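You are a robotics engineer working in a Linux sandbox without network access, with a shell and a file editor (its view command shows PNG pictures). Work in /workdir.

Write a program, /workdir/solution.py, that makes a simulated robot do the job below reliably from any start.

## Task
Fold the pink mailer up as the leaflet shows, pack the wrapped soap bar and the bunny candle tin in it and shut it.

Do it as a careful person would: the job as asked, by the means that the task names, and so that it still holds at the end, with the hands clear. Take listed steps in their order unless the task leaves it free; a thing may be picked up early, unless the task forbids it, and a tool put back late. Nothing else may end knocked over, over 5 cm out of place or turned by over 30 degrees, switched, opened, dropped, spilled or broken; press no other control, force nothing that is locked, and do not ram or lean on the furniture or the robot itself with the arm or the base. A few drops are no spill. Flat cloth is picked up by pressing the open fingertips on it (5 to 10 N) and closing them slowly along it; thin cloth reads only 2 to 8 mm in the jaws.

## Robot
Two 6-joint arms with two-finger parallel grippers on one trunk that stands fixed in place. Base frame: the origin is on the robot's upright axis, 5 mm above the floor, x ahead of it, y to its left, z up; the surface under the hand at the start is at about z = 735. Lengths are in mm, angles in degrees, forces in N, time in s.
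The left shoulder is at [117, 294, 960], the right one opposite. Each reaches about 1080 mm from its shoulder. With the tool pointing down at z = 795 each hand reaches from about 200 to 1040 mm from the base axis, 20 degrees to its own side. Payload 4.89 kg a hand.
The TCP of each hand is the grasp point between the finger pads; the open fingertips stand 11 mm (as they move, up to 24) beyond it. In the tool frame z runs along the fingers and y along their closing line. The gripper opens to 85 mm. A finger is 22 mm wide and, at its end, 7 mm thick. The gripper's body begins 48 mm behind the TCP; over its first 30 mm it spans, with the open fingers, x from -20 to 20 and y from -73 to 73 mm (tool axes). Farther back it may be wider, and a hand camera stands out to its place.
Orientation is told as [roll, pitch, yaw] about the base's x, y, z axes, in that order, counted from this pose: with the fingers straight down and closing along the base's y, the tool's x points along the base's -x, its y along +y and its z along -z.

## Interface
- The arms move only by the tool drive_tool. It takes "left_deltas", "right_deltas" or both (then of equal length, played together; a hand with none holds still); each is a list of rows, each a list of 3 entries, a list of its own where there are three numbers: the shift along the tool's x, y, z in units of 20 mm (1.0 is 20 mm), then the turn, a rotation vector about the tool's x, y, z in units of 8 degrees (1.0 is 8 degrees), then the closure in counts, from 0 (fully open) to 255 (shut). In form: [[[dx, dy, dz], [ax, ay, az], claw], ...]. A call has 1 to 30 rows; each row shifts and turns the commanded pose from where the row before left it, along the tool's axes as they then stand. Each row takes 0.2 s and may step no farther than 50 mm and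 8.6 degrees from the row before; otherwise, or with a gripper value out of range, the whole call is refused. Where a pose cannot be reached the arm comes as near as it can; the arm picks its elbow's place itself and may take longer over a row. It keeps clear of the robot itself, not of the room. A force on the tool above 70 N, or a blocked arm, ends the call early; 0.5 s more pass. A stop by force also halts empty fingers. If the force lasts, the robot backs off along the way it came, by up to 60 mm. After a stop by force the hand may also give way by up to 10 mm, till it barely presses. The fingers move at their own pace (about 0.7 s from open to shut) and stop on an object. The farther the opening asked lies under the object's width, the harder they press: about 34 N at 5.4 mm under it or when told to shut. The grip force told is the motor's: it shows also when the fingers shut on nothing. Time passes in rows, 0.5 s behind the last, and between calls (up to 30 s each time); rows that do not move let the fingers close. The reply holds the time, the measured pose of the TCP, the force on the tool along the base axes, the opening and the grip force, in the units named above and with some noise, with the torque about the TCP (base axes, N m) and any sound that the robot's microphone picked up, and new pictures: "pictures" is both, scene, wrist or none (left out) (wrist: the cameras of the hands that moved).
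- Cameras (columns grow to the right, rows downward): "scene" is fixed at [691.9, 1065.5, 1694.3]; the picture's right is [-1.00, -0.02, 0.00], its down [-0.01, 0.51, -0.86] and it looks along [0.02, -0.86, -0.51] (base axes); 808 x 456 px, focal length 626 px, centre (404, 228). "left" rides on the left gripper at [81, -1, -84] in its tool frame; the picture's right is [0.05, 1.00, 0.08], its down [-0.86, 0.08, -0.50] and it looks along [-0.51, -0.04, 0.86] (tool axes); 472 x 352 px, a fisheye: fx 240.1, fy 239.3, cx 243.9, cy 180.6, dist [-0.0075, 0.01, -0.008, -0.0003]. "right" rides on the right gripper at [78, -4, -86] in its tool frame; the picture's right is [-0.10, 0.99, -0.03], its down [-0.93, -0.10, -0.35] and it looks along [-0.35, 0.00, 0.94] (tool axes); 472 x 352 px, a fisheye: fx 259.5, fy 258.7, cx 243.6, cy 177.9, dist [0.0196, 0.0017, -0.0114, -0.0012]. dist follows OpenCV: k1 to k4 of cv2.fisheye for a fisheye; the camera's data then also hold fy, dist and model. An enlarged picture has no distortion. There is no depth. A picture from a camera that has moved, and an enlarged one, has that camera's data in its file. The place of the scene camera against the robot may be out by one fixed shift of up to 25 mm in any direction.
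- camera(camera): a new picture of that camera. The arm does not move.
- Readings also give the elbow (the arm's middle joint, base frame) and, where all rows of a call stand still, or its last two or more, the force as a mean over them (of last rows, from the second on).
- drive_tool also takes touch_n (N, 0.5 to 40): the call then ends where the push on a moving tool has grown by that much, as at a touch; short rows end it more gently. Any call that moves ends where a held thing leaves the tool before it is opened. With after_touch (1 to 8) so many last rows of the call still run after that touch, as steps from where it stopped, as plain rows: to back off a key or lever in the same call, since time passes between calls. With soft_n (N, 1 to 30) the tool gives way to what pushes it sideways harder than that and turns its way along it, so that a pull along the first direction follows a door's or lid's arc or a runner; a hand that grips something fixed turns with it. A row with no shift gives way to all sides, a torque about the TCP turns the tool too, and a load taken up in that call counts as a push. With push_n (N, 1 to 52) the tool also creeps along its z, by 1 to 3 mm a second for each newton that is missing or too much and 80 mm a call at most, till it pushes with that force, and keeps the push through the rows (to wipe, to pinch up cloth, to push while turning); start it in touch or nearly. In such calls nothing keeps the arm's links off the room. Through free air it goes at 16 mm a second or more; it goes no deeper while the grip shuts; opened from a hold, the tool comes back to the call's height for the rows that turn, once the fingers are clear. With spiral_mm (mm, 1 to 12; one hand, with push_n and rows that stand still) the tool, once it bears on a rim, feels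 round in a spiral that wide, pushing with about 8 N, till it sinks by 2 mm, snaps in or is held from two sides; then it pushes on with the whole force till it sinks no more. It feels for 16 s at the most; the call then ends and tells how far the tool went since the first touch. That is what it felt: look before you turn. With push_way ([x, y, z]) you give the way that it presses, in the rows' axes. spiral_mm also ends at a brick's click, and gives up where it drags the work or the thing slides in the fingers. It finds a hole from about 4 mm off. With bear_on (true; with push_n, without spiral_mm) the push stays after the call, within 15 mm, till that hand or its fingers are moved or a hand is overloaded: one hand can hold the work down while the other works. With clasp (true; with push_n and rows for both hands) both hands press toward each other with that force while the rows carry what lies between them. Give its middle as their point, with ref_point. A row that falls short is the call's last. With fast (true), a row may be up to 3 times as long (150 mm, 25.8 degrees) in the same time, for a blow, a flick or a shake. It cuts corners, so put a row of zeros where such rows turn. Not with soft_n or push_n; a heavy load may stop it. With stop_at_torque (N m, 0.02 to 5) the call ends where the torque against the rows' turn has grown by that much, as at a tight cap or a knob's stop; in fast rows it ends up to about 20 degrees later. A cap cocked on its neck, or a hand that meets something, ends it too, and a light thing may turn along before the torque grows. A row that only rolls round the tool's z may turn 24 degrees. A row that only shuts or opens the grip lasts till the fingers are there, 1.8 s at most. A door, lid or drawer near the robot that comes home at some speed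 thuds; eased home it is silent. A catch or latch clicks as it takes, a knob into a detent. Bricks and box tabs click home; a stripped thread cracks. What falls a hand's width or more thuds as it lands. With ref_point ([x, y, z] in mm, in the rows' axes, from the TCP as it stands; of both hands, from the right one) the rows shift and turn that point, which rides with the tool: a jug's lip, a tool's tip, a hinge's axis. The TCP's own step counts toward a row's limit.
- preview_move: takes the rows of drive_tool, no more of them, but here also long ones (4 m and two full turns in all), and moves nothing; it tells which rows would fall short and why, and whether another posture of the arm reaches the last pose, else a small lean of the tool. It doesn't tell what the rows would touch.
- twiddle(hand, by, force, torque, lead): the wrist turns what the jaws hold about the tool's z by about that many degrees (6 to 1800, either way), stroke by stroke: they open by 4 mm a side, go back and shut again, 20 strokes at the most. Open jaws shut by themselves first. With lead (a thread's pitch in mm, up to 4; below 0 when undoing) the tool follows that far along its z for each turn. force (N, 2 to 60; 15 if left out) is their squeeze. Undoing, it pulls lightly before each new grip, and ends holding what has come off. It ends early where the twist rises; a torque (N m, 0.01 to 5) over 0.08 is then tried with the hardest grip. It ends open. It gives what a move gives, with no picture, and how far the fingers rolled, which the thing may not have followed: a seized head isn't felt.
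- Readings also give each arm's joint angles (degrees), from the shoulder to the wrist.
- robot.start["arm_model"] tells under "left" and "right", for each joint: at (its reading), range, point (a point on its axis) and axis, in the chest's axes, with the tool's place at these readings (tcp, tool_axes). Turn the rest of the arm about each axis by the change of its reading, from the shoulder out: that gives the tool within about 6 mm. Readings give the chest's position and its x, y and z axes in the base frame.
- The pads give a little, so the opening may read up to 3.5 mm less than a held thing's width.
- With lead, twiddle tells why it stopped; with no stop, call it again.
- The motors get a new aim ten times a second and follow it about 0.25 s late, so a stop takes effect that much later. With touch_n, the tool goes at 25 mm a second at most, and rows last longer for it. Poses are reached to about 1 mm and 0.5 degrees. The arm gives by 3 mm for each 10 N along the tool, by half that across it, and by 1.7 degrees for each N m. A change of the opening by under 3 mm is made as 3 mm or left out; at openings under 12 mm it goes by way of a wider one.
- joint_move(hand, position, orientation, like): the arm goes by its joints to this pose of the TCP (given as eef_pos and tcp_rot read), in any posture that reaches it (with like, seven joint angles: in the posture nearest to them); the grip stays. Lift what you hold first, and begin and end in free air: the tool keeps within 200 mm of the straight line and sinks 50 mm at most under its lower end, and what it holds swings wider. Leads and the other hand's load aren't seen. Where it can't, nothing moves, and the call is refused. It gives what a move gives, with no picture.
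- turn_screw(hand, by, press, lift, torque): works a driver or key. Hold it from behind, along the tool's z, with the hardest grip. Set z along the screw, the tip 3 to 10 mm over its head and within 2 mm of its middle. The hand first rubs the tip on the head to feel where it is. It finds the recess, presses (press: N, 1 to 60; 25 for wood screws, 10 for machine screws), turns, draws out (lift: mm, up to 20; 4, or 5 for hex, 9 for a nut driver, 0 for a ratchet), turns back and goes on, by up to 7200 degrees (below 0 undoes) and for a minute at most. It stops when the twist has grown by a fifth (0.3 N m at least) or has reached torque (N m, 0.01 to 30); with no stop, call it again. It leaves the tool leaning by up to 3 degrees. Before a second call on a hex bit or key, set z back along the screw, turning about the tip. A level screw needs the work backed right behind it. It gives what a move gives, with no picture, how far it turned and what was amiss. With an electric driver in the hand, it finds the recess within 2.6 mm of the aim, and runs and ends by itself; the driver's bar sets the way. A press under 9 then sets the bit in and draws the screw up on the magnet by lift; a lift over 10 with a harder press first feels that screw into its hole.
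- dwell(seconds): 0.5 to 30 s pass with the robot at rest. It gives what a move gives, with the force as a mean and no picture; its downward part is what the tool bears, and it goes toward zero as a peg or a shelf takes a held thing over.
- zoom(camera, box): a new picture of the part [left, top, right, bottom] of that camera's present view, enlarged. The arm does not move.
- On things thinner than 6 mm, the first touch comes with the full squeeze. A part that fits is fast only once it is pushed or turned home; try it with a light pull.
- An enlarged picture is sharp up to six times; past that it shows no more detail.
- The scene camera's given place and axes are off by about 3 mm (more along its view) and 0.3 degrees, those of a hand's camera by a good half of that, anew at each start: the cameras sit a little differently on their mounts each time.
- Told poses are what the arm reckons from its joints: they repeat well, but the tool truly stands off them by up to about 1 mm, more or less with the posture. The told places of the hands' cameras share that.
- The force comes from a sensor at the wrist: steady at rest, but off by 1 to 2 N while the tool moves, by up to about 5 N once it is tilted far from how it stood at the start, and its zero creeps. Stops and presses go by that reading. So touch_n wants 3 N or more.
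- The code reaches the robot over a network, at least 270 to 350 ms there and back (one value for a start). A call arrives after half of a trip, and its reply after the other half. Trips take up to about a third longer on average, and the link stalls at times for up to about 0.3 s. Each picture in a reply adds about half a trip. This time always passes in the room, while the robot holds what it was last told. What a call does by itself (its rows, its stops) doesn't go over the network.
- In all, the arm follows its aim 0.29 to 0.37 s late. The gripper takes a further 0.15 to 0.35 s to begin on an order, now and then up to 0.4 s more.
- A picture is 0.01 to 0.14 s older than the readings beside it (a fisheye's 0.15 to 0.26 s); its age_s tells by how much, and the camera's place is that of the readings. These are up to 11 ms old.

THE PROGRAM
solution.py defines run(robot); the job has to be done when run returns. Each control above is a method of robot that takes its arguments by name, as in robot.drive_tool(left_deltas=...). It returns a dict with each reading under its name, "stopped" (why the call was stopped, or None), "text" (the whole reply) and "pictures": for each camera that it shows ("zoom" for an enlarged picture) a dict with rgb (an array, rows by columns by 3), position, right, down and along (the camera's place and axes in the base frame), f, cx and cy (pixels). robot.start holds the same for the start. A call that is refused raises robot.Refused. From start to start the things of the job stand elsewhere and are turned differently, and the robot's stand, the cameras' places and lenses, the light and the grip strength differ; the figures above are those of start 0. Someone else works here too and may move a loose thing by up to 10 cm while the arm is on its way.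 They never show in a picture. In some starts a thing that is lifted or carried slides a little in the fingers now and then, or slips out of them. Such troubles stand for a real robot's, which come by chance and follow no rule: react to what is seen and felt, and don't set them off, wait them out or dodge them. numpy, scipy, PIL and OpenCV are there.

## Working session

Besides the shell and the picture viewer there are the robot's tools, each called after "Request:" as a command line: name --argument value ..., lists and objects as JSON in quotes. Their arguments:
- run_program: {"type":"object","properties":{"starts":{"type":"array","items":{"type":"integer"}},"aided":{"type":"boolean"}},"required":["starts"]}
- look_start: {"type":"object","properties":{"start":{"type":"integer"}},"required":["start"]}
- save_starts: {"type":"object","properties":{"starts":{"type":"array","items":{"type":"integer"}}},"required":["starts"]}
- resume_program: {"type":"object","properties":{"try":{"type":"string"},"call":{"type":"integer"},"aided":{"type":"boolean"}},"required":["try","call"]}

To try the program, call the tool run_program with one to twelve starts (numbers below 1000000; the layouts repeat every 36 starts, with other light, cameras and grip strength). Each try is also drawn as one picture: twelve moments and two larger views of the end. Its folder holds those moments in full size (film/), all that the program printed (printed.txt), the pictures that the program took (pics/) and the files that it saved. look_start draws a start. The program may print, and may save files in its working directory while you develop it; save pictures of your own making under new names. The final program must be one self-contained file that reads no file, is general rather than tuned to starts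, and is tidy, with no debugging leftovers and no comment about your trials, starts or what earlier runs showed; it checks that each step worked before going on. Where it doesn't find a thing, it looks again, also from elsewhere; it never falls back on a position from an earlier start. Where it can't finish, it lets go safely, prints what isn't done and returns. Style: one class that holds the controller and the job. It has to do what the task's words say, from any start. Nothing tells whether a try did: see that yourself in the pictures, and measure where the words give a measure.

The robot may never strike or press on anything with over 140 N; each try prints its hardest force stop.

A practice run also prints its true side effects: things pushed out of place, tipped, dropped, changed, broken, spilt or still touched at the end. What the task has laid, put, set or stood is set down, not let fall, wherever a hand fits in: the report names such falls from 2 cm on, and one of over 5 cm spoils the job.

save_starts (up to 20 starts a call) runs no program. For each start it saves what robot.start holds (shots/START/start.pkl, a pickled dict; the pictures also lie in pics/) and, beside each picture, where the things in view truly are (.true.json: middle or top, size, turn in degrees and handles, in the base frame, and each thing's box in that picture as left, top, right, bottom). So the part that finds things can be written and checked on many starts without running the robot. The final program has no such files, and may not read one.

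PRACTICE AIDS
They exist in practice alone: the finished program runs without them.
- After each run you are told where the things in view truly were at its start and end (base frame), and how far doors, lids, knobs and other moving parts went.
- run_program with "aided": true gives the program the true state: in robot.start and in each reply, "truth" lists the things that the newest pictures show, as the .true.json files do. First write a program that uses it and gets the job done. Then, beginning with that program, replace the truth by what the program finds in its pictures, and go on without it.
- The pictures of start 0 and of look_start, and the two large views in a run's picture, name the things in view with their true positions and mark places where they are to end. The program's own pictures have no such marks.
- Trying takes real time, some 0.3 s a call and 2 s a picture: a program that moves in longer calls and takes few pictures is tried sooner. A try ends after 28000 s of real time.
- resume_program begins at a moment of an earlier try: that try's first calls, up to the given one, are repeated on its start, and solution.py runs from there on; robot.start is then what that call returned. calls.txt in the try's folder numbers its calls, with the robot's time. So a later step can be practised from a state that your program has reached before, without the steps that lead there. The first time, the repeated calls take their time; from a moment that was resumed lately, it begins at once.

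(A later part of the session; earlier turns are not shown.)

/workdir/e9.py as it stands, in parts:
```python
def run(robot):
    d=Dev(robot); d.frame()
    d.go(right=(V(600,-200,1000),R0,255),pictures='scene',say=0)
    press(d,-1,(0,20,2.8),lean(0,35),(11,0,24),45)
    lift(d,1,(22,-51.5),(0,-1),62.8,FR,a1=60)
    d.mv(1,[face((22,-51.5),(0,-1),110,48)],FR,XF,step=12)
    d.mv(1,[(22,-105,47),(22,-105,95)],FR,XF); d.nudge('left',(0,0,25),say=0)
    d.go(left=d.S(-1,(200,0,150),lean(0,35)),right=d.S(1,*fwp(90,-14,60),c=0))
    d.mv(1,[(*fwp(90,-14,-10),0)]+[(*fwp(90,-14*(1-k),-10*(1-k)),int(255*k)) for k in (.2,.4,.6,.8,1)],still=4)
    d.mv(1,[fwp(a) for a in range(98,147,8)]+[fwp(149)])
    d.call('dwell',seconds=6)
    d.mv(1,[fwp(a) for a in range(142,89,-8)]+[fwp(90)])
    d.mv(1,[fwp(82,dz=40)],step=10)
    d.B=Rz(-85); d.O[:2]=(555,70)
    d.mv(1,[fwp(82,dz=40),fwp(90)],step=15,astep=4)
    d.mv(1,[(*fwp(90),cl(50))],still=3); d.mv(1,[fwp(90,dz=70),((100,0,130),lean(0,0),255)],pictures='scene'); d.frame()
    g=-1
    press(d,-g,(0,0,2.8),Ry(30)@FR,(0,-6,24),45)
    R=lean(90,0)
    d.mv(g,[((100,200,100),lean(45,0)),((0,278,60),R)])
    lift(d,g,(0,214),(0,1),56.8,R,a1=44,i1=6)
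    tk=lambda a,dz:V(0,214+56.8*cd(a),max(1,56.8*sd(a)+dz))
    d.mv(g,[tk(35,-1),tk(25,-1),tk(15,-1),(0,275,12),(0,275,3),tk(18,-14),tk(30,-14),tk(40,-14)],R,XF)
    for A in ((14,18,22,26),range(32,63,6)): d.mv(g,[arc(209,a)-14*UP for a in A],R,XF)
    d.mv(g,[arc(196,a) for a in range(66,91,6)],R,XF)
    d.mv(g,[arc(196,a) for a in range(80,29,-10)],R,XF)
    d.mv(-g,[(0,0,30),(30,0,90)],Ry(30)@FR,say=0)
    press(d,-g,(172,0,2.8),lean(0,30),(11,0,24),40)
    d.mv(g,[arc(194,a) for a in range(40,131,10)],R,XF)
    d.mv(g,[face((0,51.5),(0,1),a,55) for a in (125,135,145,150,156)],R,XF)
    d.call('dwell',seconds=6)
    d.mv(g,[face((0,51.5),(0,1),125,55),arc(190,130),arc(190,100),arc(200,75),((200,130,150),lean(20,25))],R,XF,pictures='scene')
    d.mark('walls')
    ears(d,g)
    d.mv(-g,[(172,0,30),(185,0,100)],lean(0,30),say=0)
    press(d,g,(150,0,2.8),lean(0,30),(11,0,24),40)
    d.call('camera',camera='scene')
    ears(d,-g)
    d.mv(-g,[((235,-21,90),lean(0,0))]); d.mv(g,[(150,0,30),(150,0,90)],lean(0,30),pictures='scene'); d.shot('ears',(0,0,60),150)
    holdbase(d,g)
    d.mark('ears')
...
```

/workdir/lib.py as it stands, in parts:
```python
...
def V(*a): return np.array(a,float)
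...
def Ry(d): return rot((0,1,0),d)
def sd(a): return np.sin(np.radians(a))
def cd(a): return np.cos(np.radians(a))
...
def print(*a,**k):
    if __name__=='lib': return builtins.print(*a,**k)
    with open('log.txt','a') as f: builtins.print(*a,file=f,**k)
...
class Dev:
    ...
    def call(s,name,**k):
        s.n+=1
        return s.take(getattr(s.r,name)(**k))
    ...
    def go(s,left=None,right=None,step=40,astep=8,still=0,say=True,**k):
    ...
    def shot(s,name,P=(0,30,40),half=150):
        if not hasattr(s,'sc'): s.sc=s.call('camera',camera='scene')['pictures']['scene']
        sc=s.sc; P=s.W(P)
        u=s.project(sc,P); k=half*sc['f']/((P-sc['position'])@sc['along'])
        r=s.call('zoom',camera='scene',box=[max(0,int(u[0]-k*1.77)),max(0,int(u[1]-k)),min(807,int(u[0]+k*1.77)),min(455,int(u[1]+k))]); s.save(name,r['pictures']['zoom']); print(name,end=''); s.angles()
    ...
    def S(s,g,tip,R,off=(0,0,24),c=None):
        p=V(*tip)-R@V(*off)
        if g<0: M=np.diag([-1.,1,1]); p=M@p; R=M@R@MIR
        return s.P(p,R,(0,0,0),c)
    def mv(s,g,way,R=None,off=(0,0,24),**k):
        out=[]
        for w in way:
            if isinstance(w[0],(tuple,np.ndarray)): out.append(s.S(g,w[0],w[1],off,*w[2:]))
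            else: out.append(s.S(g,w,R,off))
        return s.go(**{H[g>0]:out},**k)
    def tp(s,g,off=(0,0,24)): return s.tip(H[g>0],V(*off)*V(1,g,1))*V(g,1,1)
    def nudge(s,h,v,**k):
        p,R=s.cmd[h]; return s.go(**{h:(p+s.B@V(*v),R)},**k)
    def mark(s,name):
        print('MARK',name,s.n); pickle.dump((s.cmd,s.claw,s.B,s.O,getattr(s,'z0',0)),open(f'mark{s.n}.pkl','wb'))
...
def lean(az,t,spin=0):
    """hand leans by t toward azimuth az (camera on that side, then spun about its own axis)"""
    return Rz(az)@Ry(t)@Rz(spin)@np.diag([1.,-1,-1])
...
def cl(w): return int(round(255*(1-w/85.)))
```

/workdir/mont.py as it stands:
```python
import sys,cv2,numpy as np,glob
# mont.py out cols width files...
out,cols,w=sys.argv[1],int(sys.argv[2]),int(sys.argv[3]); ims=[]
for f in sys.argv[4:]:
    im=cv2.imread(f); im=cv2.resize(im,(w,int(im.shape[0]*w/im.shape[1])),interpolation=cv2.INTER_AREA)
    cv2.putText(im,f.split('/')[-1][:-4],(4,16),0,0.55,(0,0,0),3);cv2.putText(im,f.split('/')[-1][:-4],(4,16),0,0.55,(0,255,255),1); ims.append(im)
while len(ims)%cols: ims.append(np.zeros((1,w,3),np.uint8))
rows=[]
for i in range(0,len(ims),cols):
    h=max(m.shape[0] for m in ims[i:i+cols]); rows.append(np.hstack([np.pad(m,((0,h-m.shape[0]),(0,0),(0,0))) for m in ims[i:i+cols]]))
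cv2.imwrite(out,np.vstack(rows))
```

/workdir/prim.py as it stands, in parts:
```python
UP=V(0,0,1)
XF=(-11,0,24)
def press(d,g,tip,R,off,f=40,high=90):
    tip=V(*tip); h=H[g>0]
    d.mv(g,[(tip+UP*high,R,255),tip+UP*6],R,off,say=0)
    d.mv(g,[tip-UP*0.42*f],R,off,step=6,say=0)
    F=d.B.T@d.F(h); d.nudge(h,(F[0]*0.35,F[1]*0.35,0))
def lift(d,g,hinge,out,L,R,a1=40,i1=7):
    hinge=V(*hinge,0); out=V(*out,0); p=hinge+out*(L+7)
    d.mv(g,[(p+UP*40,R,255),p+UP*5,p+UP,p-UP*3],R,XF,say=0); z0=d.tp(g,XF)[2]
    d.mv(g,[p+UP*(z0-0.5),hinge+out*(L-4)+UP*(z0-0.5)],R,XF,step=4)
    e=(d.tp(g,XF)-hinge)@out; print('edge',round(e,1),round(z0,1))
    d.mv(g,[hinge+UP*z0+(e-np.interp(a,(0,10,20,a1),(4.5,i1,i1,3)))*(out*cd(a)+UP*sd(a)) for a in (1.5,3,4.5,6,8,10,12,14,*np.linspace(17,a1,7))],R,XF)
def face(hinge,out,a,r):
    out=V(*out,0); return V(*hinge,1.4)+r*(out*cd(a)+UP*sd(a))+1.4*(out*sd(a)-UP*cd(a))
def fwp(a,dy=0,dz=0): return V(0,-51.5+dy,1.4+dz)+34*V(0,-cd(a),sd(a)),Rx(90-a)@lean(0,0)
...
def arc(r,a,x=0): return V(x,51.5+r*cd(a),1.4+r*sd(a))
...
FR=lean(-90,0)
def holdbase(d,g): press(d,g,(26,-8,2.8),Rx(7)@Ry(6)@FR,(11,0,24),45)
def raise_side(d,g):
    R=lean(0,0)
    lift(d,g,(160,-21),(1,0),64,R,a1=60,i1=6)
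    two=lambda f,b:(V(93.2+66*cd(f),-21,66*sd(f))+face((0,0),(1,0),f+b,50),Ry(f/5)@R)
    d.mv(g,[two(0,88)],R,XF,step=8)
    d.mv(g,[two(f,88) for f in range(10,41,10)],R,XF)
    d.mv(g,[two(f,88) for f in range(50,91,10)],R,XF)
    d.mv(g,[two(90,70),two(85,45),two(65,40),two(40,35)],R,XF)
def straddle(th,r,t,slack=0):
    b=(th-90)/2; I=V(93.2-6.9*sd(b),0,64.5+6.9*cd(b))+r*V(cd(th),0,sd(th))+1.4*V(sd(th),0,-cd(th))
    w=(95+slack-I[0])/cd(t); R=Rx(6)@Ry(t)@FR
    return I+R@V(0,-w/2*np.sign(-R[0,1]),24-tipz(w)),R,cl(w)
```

```bash
cd /workdir; ./L; python3 mont.py v/a.png 2 700 last/ears.png last/side.png
```

```text
#4 t8 l err [ 0.3  3.4 18.2] F [-1.  -1.1 40.9] op 0.0    @[0. 0. 1.] y-81 t0
#6 t14 r err [-0.5 -4.   0.7] F [  1.  -11.9   5.6] op 0.0    @[0. 0. 1.] y-81 t0
edge 62.9 -0.4
#7 t18 r err [-0.5 -2.7  2.5] F [ 2.3 -9.1  7.3] op 0.0   fw=59.3 @[0. 0. 1.] y-81 t0
#8 t20 r err [-0.7 -3.  -0.1] F [-0.1 -7.8  1.4] op 0.0   fw=106.0 @[0. 0. 1.] y-81 t0
#9 t22 r err [-0.1  0.3 -0.4] F [ 0.4  0.1 -0.1] op 0.0   fw=52.4 @[0. 0. 1.] y-81 t0
#11 t28 l err [-0.7  0.1 -0.3] F [ 0.9 -0.2 -1.1] op 0.0   fw=52.4 @[0. 0. 1.] y-81 t0
#11 t28 r err [ 0.   0.4 -0.9] F [ 0.3 -0.2  0. ] op 85.3   fw=52.4 @[0. 0. 1.] y-81 t0
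#12 t31 r err [-0.5  1.7  3. ] F [0.5 0.1 8.7] op 2.9   fw=89.7 @[0.3 2.  1. ] y-81 t0
WARN 12 right 273 [ 28.  88.  -5.  36.  75. -79.]
WARN 12 right 272 [ 27.  89. -13.  34.  75. -79.]
WARN 12 right 271 [ 27.  89. -16.  33.  75. -80.]
WARN 12 right 271 [ 27.  89. -19.  33.  75. -80.]
WARN 12 right 271 [ 27.  89. -22.  32.  75. -80.]
WARN 12 right 271 [ 27.  89. -25.  32.  74. -80.]
#13 t33 r err [-0.4 -0.6  7.3] F [-5.4 10.7 14.6] op 2.9 SHORT right hand out of reach, approached as far as the arm can: row 7 (row 7: joint 3 at its end (1 is at the shoulder); short by 3.0 mm and 3.0 degrees) fw=141.4 lfe=-9.1 rfe=-9.1 @[0.2 1.  1. ] y-81 t0
           ~~~~^^^^^^^^^^^^^^^^^^^^
  File "solution.py", line 97, in go
    if 'held thing' not in r['stopped'] and 'touch_n' not in k: raise Exception(r['stopped'])
                                                                ^^^^^^^^^^^^^^^^^^^^^^^^^^^^^
Exception: SHORT
[ WARN:0@0.023] global loadsave.cpp:275 findDecoder imread_('last/ears.png'): can't open/read file: check file path/integrity
Traceback (most recent call last):
  File "/workdir/mont.py", line 5, in <module>
    im=cv2.imread(f); im=cv2.resize(im,(w,int(im.shape[0]*w/im.shape[1])),interpolation=cv2.INTER_AREA)
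                                              ^^^^^^^^
AttributeError: 'NoneType' object has no attribute 'shape'
```

```bash
cd /workdir; python3 - <<'E'
s=open('e9.py').read()
a=s.index("    press(d,-1,(0,20"); b=s.index("    d.mv(1,[fwp(82,dz=40)],step=10)")
s=s[:a]+'''    press(d,-1,(15,90,2.8),lean(0,35),(11,0,24),45)
    lift(d,1,(22,-51.5),(0,-1),62.8,FR,a1=60,i1=6)
    fw=lambda a,r=55:face((22,-51.5),(0,-1),a,r)
    d.mv(1,[fw(a) for a in range(80,151,10)]+[fw(157)],FR,XF)
    d.call('dwell',seconds=6)
    d.mv(1,[fw(a) for a in range(140,69,-14)]+[(22,-75,95)],FR,XF); d.nudge('left',(0,0,25),say=0)
    d.go(left=d.S(-1,(200,60,150),lean(0,35)),right=d.S(1,*fwp(90,0,50),c=cl(45)))
    d.mv(1,[fwp(90),(*fwp(90),255)])
'''+s[b:]
open('e9.py','w').write(s)
E
./mk e9.py
```

```text
dry ok 153.14999999999998
```

Request:
run_program --starts '[4]' --aided true

```text
start 4: the program ran to its end; ended at 187 s after 77 calls; force stops 0; side effects: gift mailer is still touched; picture: runs/020_start4/film.png
truly, at the start (base frame, mm): pink mailer middle [591.0, 77.0, 732.0], turned -81.0 degrees; wrapped soap bar middle [876.0, -35.0, 742.0], turned -132.0 degrees; pink mailer inside top [595.0, 78.0, 734.0], turned -81.0 degrees; bunny candle tin middle [723.0, 304.0, 740.0], turned 104.0 degrees; pink mailer left inner wall middle [560.0, 268.0, 732.0], turned to -0.0 degrees (shut 90.0, open 0.0); pink mailer left wall top middle [565.0, 235.0, 732.0], turned to -0.0 degrees (shut 90.0, open 0.0); pink mailer left outer wall middle [571.0, 200.0, 732.0], turned to -0.0 degrees (shut 90.0, open 0.0); pink mailer right inner wall middle [622.0, -114.0, 732.0], turned to -0.0 degrees (shut 90.0, open 0.0); pink mailer right wall top middle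 [616.0, -81.0, 732.0], turned to -0.0 degrees (shut 90.0, open 0.0); pink mailer right front ear middle [528.0, -47.0, 732.0], turned to -0.0 degrees (shut 90.0, open 0.0); pink mailer left back ear middle [653.0, 201.0, 732.0], turned to 0.0 degrees (shut 90.0, open 0.0); pink mailer right outer wall middle [611.0, -46.0, 732.0], turned to -0.0 degrees (shut 90.0, open 0.0); pink mailer left front ear middle [492.0, 175.0, 732.0], turned to -0.0 degrees (shut 90.0, open 0.0); pink mailer left lid wing middle [736.0, 207.0, 732.0], turned to 0.0 degrees (shut 90.0, open 0.0); striped carousel roof middle [556.0, 483.0, 753.0], turned -97.0 degrees; pink mailer right back ear middle [689.0, -21.0, 732.0], turned to 0.0 degrees (shut 90.0, open 0.0)
truly, at the end (base frame, mm): pink mailer middle [591.0, 77.0, 732.0], turned -80.0 degrees; wrapped soap bar middle [876.0, -35.0, 742.0], turned -132.0 degrees; pink mailer inside top [595.0, 77.0, 734.0], turned -80.0 degrees; bunny candle tin middle [723.0, 304.0, 740.0], turned 104.0 degrees; pink mailer right inner wall middle [614.0, -58.0, 816.0], turned to 44.4 degrees (shut 90.0, open 0.0); pink mailer right wall top middle [614.0, -59.0, 782.0], turned to 1.5 degrees (shut 90.0, open 0.0); pink mailer front wall middle [510.0, 63.0, 736.0], turned to 6.0 degrees (shut 90.0, open 0.0); pink mailer back wall middle [673.0, 90.0, 732.0], turned to 0.0 degrees (shut 90.0, open 0.0); pink mailer left outer wall middle [571.0, 200.0, 732.0], turned to 0.0 degrees (shut 90.0, open 0.0); pink mailer right outer wall middle [610.0, -36.0, 756.0], turned to 48.8 degrees (shut 90.0, open 0.0); pink mailer left front ear middle [492.0, 174.0, 735.0], turned to -0.0 degrees (shut 90.0, open 0.0); pink mailer left back ear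 middle [653.0, 201.0, 732.0], turned to 0.2 degrees (shut 90.0, open 0.0); pink mailer left wall top middle [565.0, 234.0, 732.0], turned to 1.0 degrees (shut 90.0, open 0.0); pink mailer right front ear middle [530.0, -48.0, 735.0], turned to -0.0 degrees (shut 90.0, open 0.0); pink mailer right back ear middle [690.0, -21.0, 732.0], turned to 0.1 degrees (shut 90.0, open 0.0); pink mailer left inner wall middle [559.0, 268.0, 733.0], turned to -0.0 degrees (shut 90.0, open 0.0)
truly, parts that move: pink mailer left inner wall turns from 90 (shut) to 0 (open) degrees: -0 at the start, -0 to -0 on the way, -0 at the end; pink mailer left wall top turns from 90 (shut) to 0 (open) degrees: -0 at the start, -0 to 1 on the way, 1 at the end; pink mailer left outer wall turns from 90 (shut) to 0 (open) degrees: -0 at the start, -0.1 to 0.6 on the way, 0 at the end; pink mailer right inner wall turns from 90 (shut) to 0 (open) degrees: -0 at the start, -0 to 87.9 on the way, 44.4 at the end; pink mailer right wall top turns from 90 (shut) to 0 (open) degrees: -0 at the start, -0.6 to 12.4 on the way, 1.5 at the end; pink mailer right front ear turns from 90 (shut) to 0 (open) degrees: -0 at the start, -0 to -0 on the way, -0 at the end; pink mailer left back ear turns from 90 (shut) to 0 (open) degrees: 0 at the start, 0 to 0.2 on the way, 0.2 at the end; pink mailer right outer wall turns from 90 (shut) to 0 (open) degrees: -0 at the start, -0 to 99.2 on the way, 48.8 at the end
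```

```bash
cd /workdir; ./L; python3 mont.py v/a.png 2 700 last/ears.png last/side.png
```

```text
#4 t8 l err [-0.1  3.5 18.3] F [ 0.5 -1.9 39.6] op 0.0    @[0. 0. 1.] y-81 t0
#6 t14 r err [-0.3 -4.1  0.4] F [  1.  -10.7   5. ] op 0.0    @[0. 0. 1.] y-81 t0
edge 63.1 -0.3
#7 t18 r err [ 0.1 -0.2 -0.3] F [ 0.5 -0.3  0. ] op 0.0   fw=6.0 @[0. 0. 2.] y-81 t0
#8 t21 r err [-0.6 -0.4  0.5] F [ 0.1 -0.2  0. ] op 0.0   fw=6.0 @[0. 0. 2.] y-81 t0
#10 t31 r err [-0.1  0.2 -0.1] F [0.5 0.2 0.1] op 0.0   fw=6.0 @[0. 0. 2.] y-81 t0
#12 t36 l err [-0.1 -0.1 -0.2] F [ 0.6 -0.3 -1.7] op 0.0   fw=6.0 @[0. 0. 1.] y-81 t0
#12 t36 r err [0.1 0.8 0.1] F [ 0.4 -0.4  0.4] op 44.7   fw=6.0 @[0. 0. 1.] y-81 t0
#13 t39 r err [ 0.2  0.5 -0.2] F [0.  0.3 0.5] op 0.0   fw=6.0 @[0. 0. 1.] y-81 t0
#14 t41 r err [-0.3  0.5  0.5] F [ 0.6 -0.1 -0.5] op 0.0   fw=6.0 @[0. 0. 1.] y-81 t0
#15 t44 r err [-0.4  0.1  0. ] F [0.8 0.1 0.4] op 0.0   fw=6.0 @[-3.8 36.5  1. ] y-81 t0
#16 t46 r err [0.1 0.4 0.1] F [0.3 0.5 0.4] op 49.9   fw=6.0 @[-3.8 36.5  1. ] y-81 t0
#17 t49 r err [-0.4  0.7  0. ] F [ 0.3 -0.2  0.1] op 0.0   fw=6.0 @[-3.8 36.5  1. ] y-81 t0
#20 t56 r err [-1.4  4.3 15.5] F [-0.5 -0.5 33.9] op 0.0   fw=6.0 @[0. 0. 1.] y-81 t0
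#21 t60 l err [-0.5 -0.5  0. ] F [ 0.2 -0.7  0.4] op 0.0   fw=6.0 @[0. 0. 1.] y-81 t0
#23 t64 l err [-0.3  4.8  2.3] F [ 2.3 15.2 -0.1] op 0.0   fw=6.0 @[0. 0. 1.] y-81 t0
edge 58.1 0.1
#24 t68 l err [-0.6 -0.8  0.9] F [-0.1 -0.6  0.1] op 0.0   fw=6.0 tf=3.7 @[0. 0. 1.] y-80 t0
#25 t70 l err [-0.7  7.   5.5] F [ 1.1 18.2  5.1] op 0.0   fw=6.0 tf=28.3 @[0. 0. 1.] y-80 t0
#26 t72 l err [-0.2 -0.5  0.7] F [-0.2 -0.4  0. ] op 0.0   fw=6.0 tf=14.4 @[0. 0. 1.] y-80 t0
#27 t75 l err [-0.5  0.1 -0. ] F [ 0.4  0.  -0.2] op 0.0   fw=6.0 @[0. 0. 1.] y-80 t0
#28 t77 l err [-0.9  0.3  0.1] F [ 0.1 -0.1  0.5] op 0.0   fw=6.0 @[0. 0. 1.] y-80 t0
#29 t79 l err [-0.3  0.3  0. ] F [ 0.3 -0.   0.3] op 0.0   fw=6.0 tf=14.4 @[0. 0. 1.] y-80 t0
#33 t88 r err [-0.2  4.3 15.6] F [-0.9  0.7 36.5] op 0.0   fw=6.0 tf=14.4 @[0. 0. 1.] y-80 t0
#34 t91 l err [-0.9  0.1  0.2] F [ 0.6 -0.1 -0.1] op 0.0   fw=6.0 @[0. 0. 1.] y-80 t0
#35 t94 l err [-0.9  0.8  0.1] F [-0.3  0.2  0.7] op 0.0   fw=6.0 @[0. 0. 1.] y-80 t0
#37 t106 l err [-0.7  1.  -0.3] F [ 1.4 -0.  -1.3] op 0.0   fw=6.0 @[0. 0. 1.] y-80 t0
MARK walls 37
#38 t108 l err [-0.2  1.4  0.6] F [ 0.7 -0.4 -2. ] op 0.0    @[0. 0. 1.] y-80 t0
#39 t111 l err [-1.   0.9  0. ] F [-1.2  0.6 -0.1] op 0.0   fw=6.0 @[0. 0. 1.] y-80 t0
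#40 t114 l err [-0.7  1.  -0.4] F [-1.2 -0.2  1. ] op 0.0   fw=6.0 @[0. 0. 1.] y-80 t0
#41 t115 l err [-0.5  0.9 -0.2] F [-1.2 -0.1  0.8] op 0.0   fw=6.0 @[0. 0. 1.] y-80 t0
#42 t117 l err [-1.2  0.6  0. ] F [-1.3 -0.3  0.5] op 0.0   fw=6.0 @[0. 0. 1.] y-80 t0
#43 t119 l err [-1.1  0.9 -0.8] F [-0.2 -1.   0.9] op 0.0   fw=6.0 @[0. 0. 1.] y-80 t0
#44 t121 l err [-0.9  0.9 -0.5] F [-0.2 -0.8  0.2] op 0.0   fw=6.0 @[0. 0. 1.] y-80 t0
#45 t123 l err [-1.3  1.2 -0.2] F [-0.2 -0.7  0.5] op 0.0   fw=6.0 @[0. 0. 1.] y-80 t0
#46 t125 l err [-1.6  1.  -0.9] F [-0.  -0.2  0.3] op 0.0   fw=6.0 @[0. 0. 1.] y-80 t0
#47 t126 l err [-1.6  0.8 -0.4] F [-0.7 -0.4  0.1] op 0.0   fw=6.0 @[0. 0. 1.] y-80 t0
#51 t136 l err [-2.1  3.7 16.1] F [-0.8 -2.5 41.8] op 0.0    @[0. 0. 1.] y-80 t0
#53 t138 r err [-0.1  0.4  0.6] F [ 2.9 -1.6  1.5] op 0.0    @[0. 0. 1.] y-80 t0
#54 t143 r err [0.1 0.9 0. ] F [ 2.4 -0.1 -0.7] op 0.0   fw=6.0 @[0. 0. 1.] y-80 t0
#55 t146 r err [-0.6  1.1 -0.5] F [ 1.  -0.1 -1.1] op 0.0   fw=6.0 @[0. 0. 1.] y-80 t0
#56 t147 r err [-0.7  1.2 -0.1] F [ 1.  -0.4 -0.4] op 0.0   fw=6.0 @[0. 0. 1.] y-80 t0
#57 t148 r err [0.1 0.5 0. ] F [ 1.3  0.3 -1.6] op 0.0   fw=6.0 @[0. 0. 1.] y-80 t0
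#58 t150 r err [-0.3  0.9  0.2] F [ 0.5 -0.1  0.7] op 0.0   fw=6.0 @[0. 0. 1.] y-80 t0
#59 t153 r err [ 0.   0.8 -0. ] F [ 1.5 -0.4  0.2] op 0.0   fw=6.0 @[0. 0. 1.] y-80 t0
#60 t155 r err [ 0.   0.9 -0.7] F [0.7 0.1 0.1] op 0.0   fw=6.0 @[0. 0. 1.] y-80 t0
#61 t156 r err [ 0.6  0.9 -0.3] F [ 0.5  0.2 -0.1] op 0.0   fw=6.0 @[0. 0. 1.] y-80 t0
#62 t158 r err [ 0.8  0.5 -0.3] F [ 0.8 -0.2 -0.4] op 0.0   fw=6.0 @[0. 0. 1.] y-80 t0
#63 t161 r err [ 0.1  1.4 -0.2] F [-0.2 -0.4  0. ] op 0.0   fw=6.0 @[0. 0. 1.] y-80 t0
#64 t162 l err [-1.2  0.5 -0.7] F [ 0.4  0.2 -1.9] op 0.0   fw=6.0 @[0. 0. 1.] y-80 t0
ears   fw=6.0 @[0. 0. 1.] y-80 t0
#69 t171 l err [ 0.9  3.8 18.6] F [-0.5 -1.6 39.7] op 0.0   fw=6.0 @[0. 0. 1.] y-80 t0
MARK ears 69
#71 t175 r err [4.3 1.1 0.9] F [13.2 -2.   5.9] op 0.0   fw=6.0 @[0. 0. 1.] y-80 t0
edge 64.6 -0.6
#72 t179 r err [2.4 0.9 1.9] F [ 6.4 -3.1  6.9] op 0.0   fw=6.0 riw=53.5 rwt=8.1 @[0. 0. 1.] y-80 t0
#73 t180 r err [ 0.5  1.6 -0.3] F [ 3.  -0.3  1.3] op 0.0   fw=6.0 riw=71.3 row=7.9 rwt=12.4 @[0. 0. 1.] y-80 t0
#74 t182 r err [ 0.5  0.9 -0.1] F [ 2.8 -0.7  0.8] op 0.0   fw=6.0 riw=71.9 row=47.8 rwt=11.8 @[0. 0. 1.] y-80 t0
#75 t184 r err [-0.8  1.3  0.9] F [ 1.7 -0.4  4.1] op 0.0   fw=6.0 riw=87.9 row=99.2 rwt=12.1 @[0. 0. 1.] y-80 t0
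#76 t187 r err [ 0.8  1.1 -0.1] F [ 0.7 -0.4  0.9] op 0.0   fw=6.0 riw=44.4 row=48.8 @[0. 0. 1.] y-80 t0
side   fw=6.0 riw=44.4 row=48.8 @[0. 0. 1.] y-80 t0
MARK raised 77
```

```bash
cd /workdir
python3 - <<'E'
s=open('prim.py').read()
a=s.index("def lift"); b=s.index("def face")
s=s[:a]+'''def lift(d,g,hinge,out,L,R,a1=36,a2=60):
    hinge=V(*hinge,0); out=V(*out,0); p=hinge+out*(L+7)
    for attempt in range(4):
        d.mv(g,[(p+UP*35,R,255),p+UP*5,p+UP,p-UP*3.5],R,XF,say=0); z0=d.tp(g,XF)[2]
        d.mv(g,[hinge+out*(L-5)+UP*(z0-3)],R,XF,step=4)
        t=d.tp(g,XF); e=(t-hinge)@out; print('edge',round(e,1),round(z0,1),round(t[2]-z0,1))
        at=lambda a,i,dz=0:hinge+UP*(z0+dz)+(e-i)*(out*cd(a)+UP*sd(a))
        d.mv(g,[at(a,np.interp(a,(0,8,a1),(5,8.5,9)),np.interp(a,(0,8),(-2,0))) for a in (1.5,3,5,7,9,12,15,*np.linspace(19,a1,5))],R,XF)
        N=(d.tp(g,XF)-at(a1,9))@(out*cd(a1)+UP*sd(a1))
        if N>5: break
        print('LIFT FAILED')
    else: raise Exception('lift')
    a0=0.6*(a1-12); h=e*sd(a0)-1
    d.mv(g,[at(a1-8,7),at(a0+6,3),at(a0+2,-4),hinge+out*(e+3)+UP*(z0+1)]+[at(a,np.interp(a,(20,45),(5,1)),-h) for a in np.linspace(a0+1,a2,9)],R,XF)
'''+s[b:]
a=s.index("def raise_side"); b=s.index("def straddle")
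s=s[:a]+'''def raise_side(d,g):
    R=lean(0,0)
    lift(d,g,(161,-21),(1,0),63,R,a1=42,a2=66)
    two=lambda f,b:(V(93.2+67*cd(f),-21,67*sd(f))+face((0,0),(1,0),f+b,50),Ry(f/5)@R)
    d.mv(g,[two(f,65) for f in range(20,51,10)],R,XF,step=8)
    d.mv(g,[two(f,65) for f in range(60,91,10)],R,XF)
    d.mv(g,[two(90,b) for b in (75,85,95)],R,XF)
    d.mv(g,[two(90,70),two(85,45),two(65,35),two(40,25)],R,XF)
'''+s[b:]
open('prim.py','w').write(s)
s=open('e9.py').read()
s=s.replace("FR,a1=60,i1=6)","FR)")
a=s.index("    press(d,-g,(0,0,2.8)"); b=s.index("    d.mark('walls')")
s=s[:a]+'''    press(d,-g,(0,-12,2.8),Ry(30)@FR,(0,-6,24),45)
    R=lean(90,0)
    d.mv(g,[((100,200,100),lean(45,0)),((0,278,60),R)])
    lift(d,g,(0,214),(0,1),56.8,R,a2=64)
    d.mv(g,[(0,255,30),(0,275,25),(0,275,50)],R,XF)
    R=lean(0,50,180); E=(11,0,24)
    d.mv(g,[(90,252,55),(88,252,19),(62,252,19)],R,E); d.shot('ledge',(-60,230,20),80)
    d.mv(g,[arc(201,a,62) for a in (8,12,16,21,27)],R,E)
    d.mv(g,[arc(200,a,58) for a in range(34,105,7)],R,E)
    d.mv(g,[arc(200,a,58) for a in range(94,43,-10)],R,E)
    d.mv(-g,[(0,-12,30),(30,-5,90)],Ry(30)@FR,say=0)
    press(d,-g,(172,0,2.8),lean(0,30),(11,0,24),40)
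    d.mv(g,[arc(200,a,58) for a in range(54,145,10)],R,E)
    R=lean(0,10,180); E=(0,0,24); bw=lambda a:face((20,51.5),(0,1),a,54)+V(0,6,2)
    d.mv(g,[bw(a) for a in (130,138,145,151,157)],R,E)
    d.call('dwell',seconds=6)
    d.mv(g,[bw(140),arc(190,135,40),arc(195,100,50),arc(200,72,60),((200,130,150),lean(90,10)),((200,130,150),lean(20,25))],R,E,pictures='scene')
'''+s[b:]
open('e9.py','w').write(s)
E
./mk e9.py
```

```text
Traceback (most recent call last):
  File "/workdir/dry.py", line 21, in <module>
    runpy.run_path('/workdir/solution.py')['run'](r); print('dry ok',r.st['time']); os.system('grep WARN log.txt|head -20')
    ~~~~~~~~~~~~~~~~~~~~~~~~~~~~~~~~~~~~~~~~~~~~~^^^
  File "/workdir/solution.py", line 213, in run
    lift(d,1,(22,-51.5),(0,-1),62.8,FR)
    ~~~~^^^^^^^^^^^^^^^^^^^^^^^^^^^^^^^
  File "/workdir/solution.py", line 172, in lift
    else: raise Exception('lift')
          ^^^^^^^^^^^^^^^^^^^^^^^
Exception: lift
```

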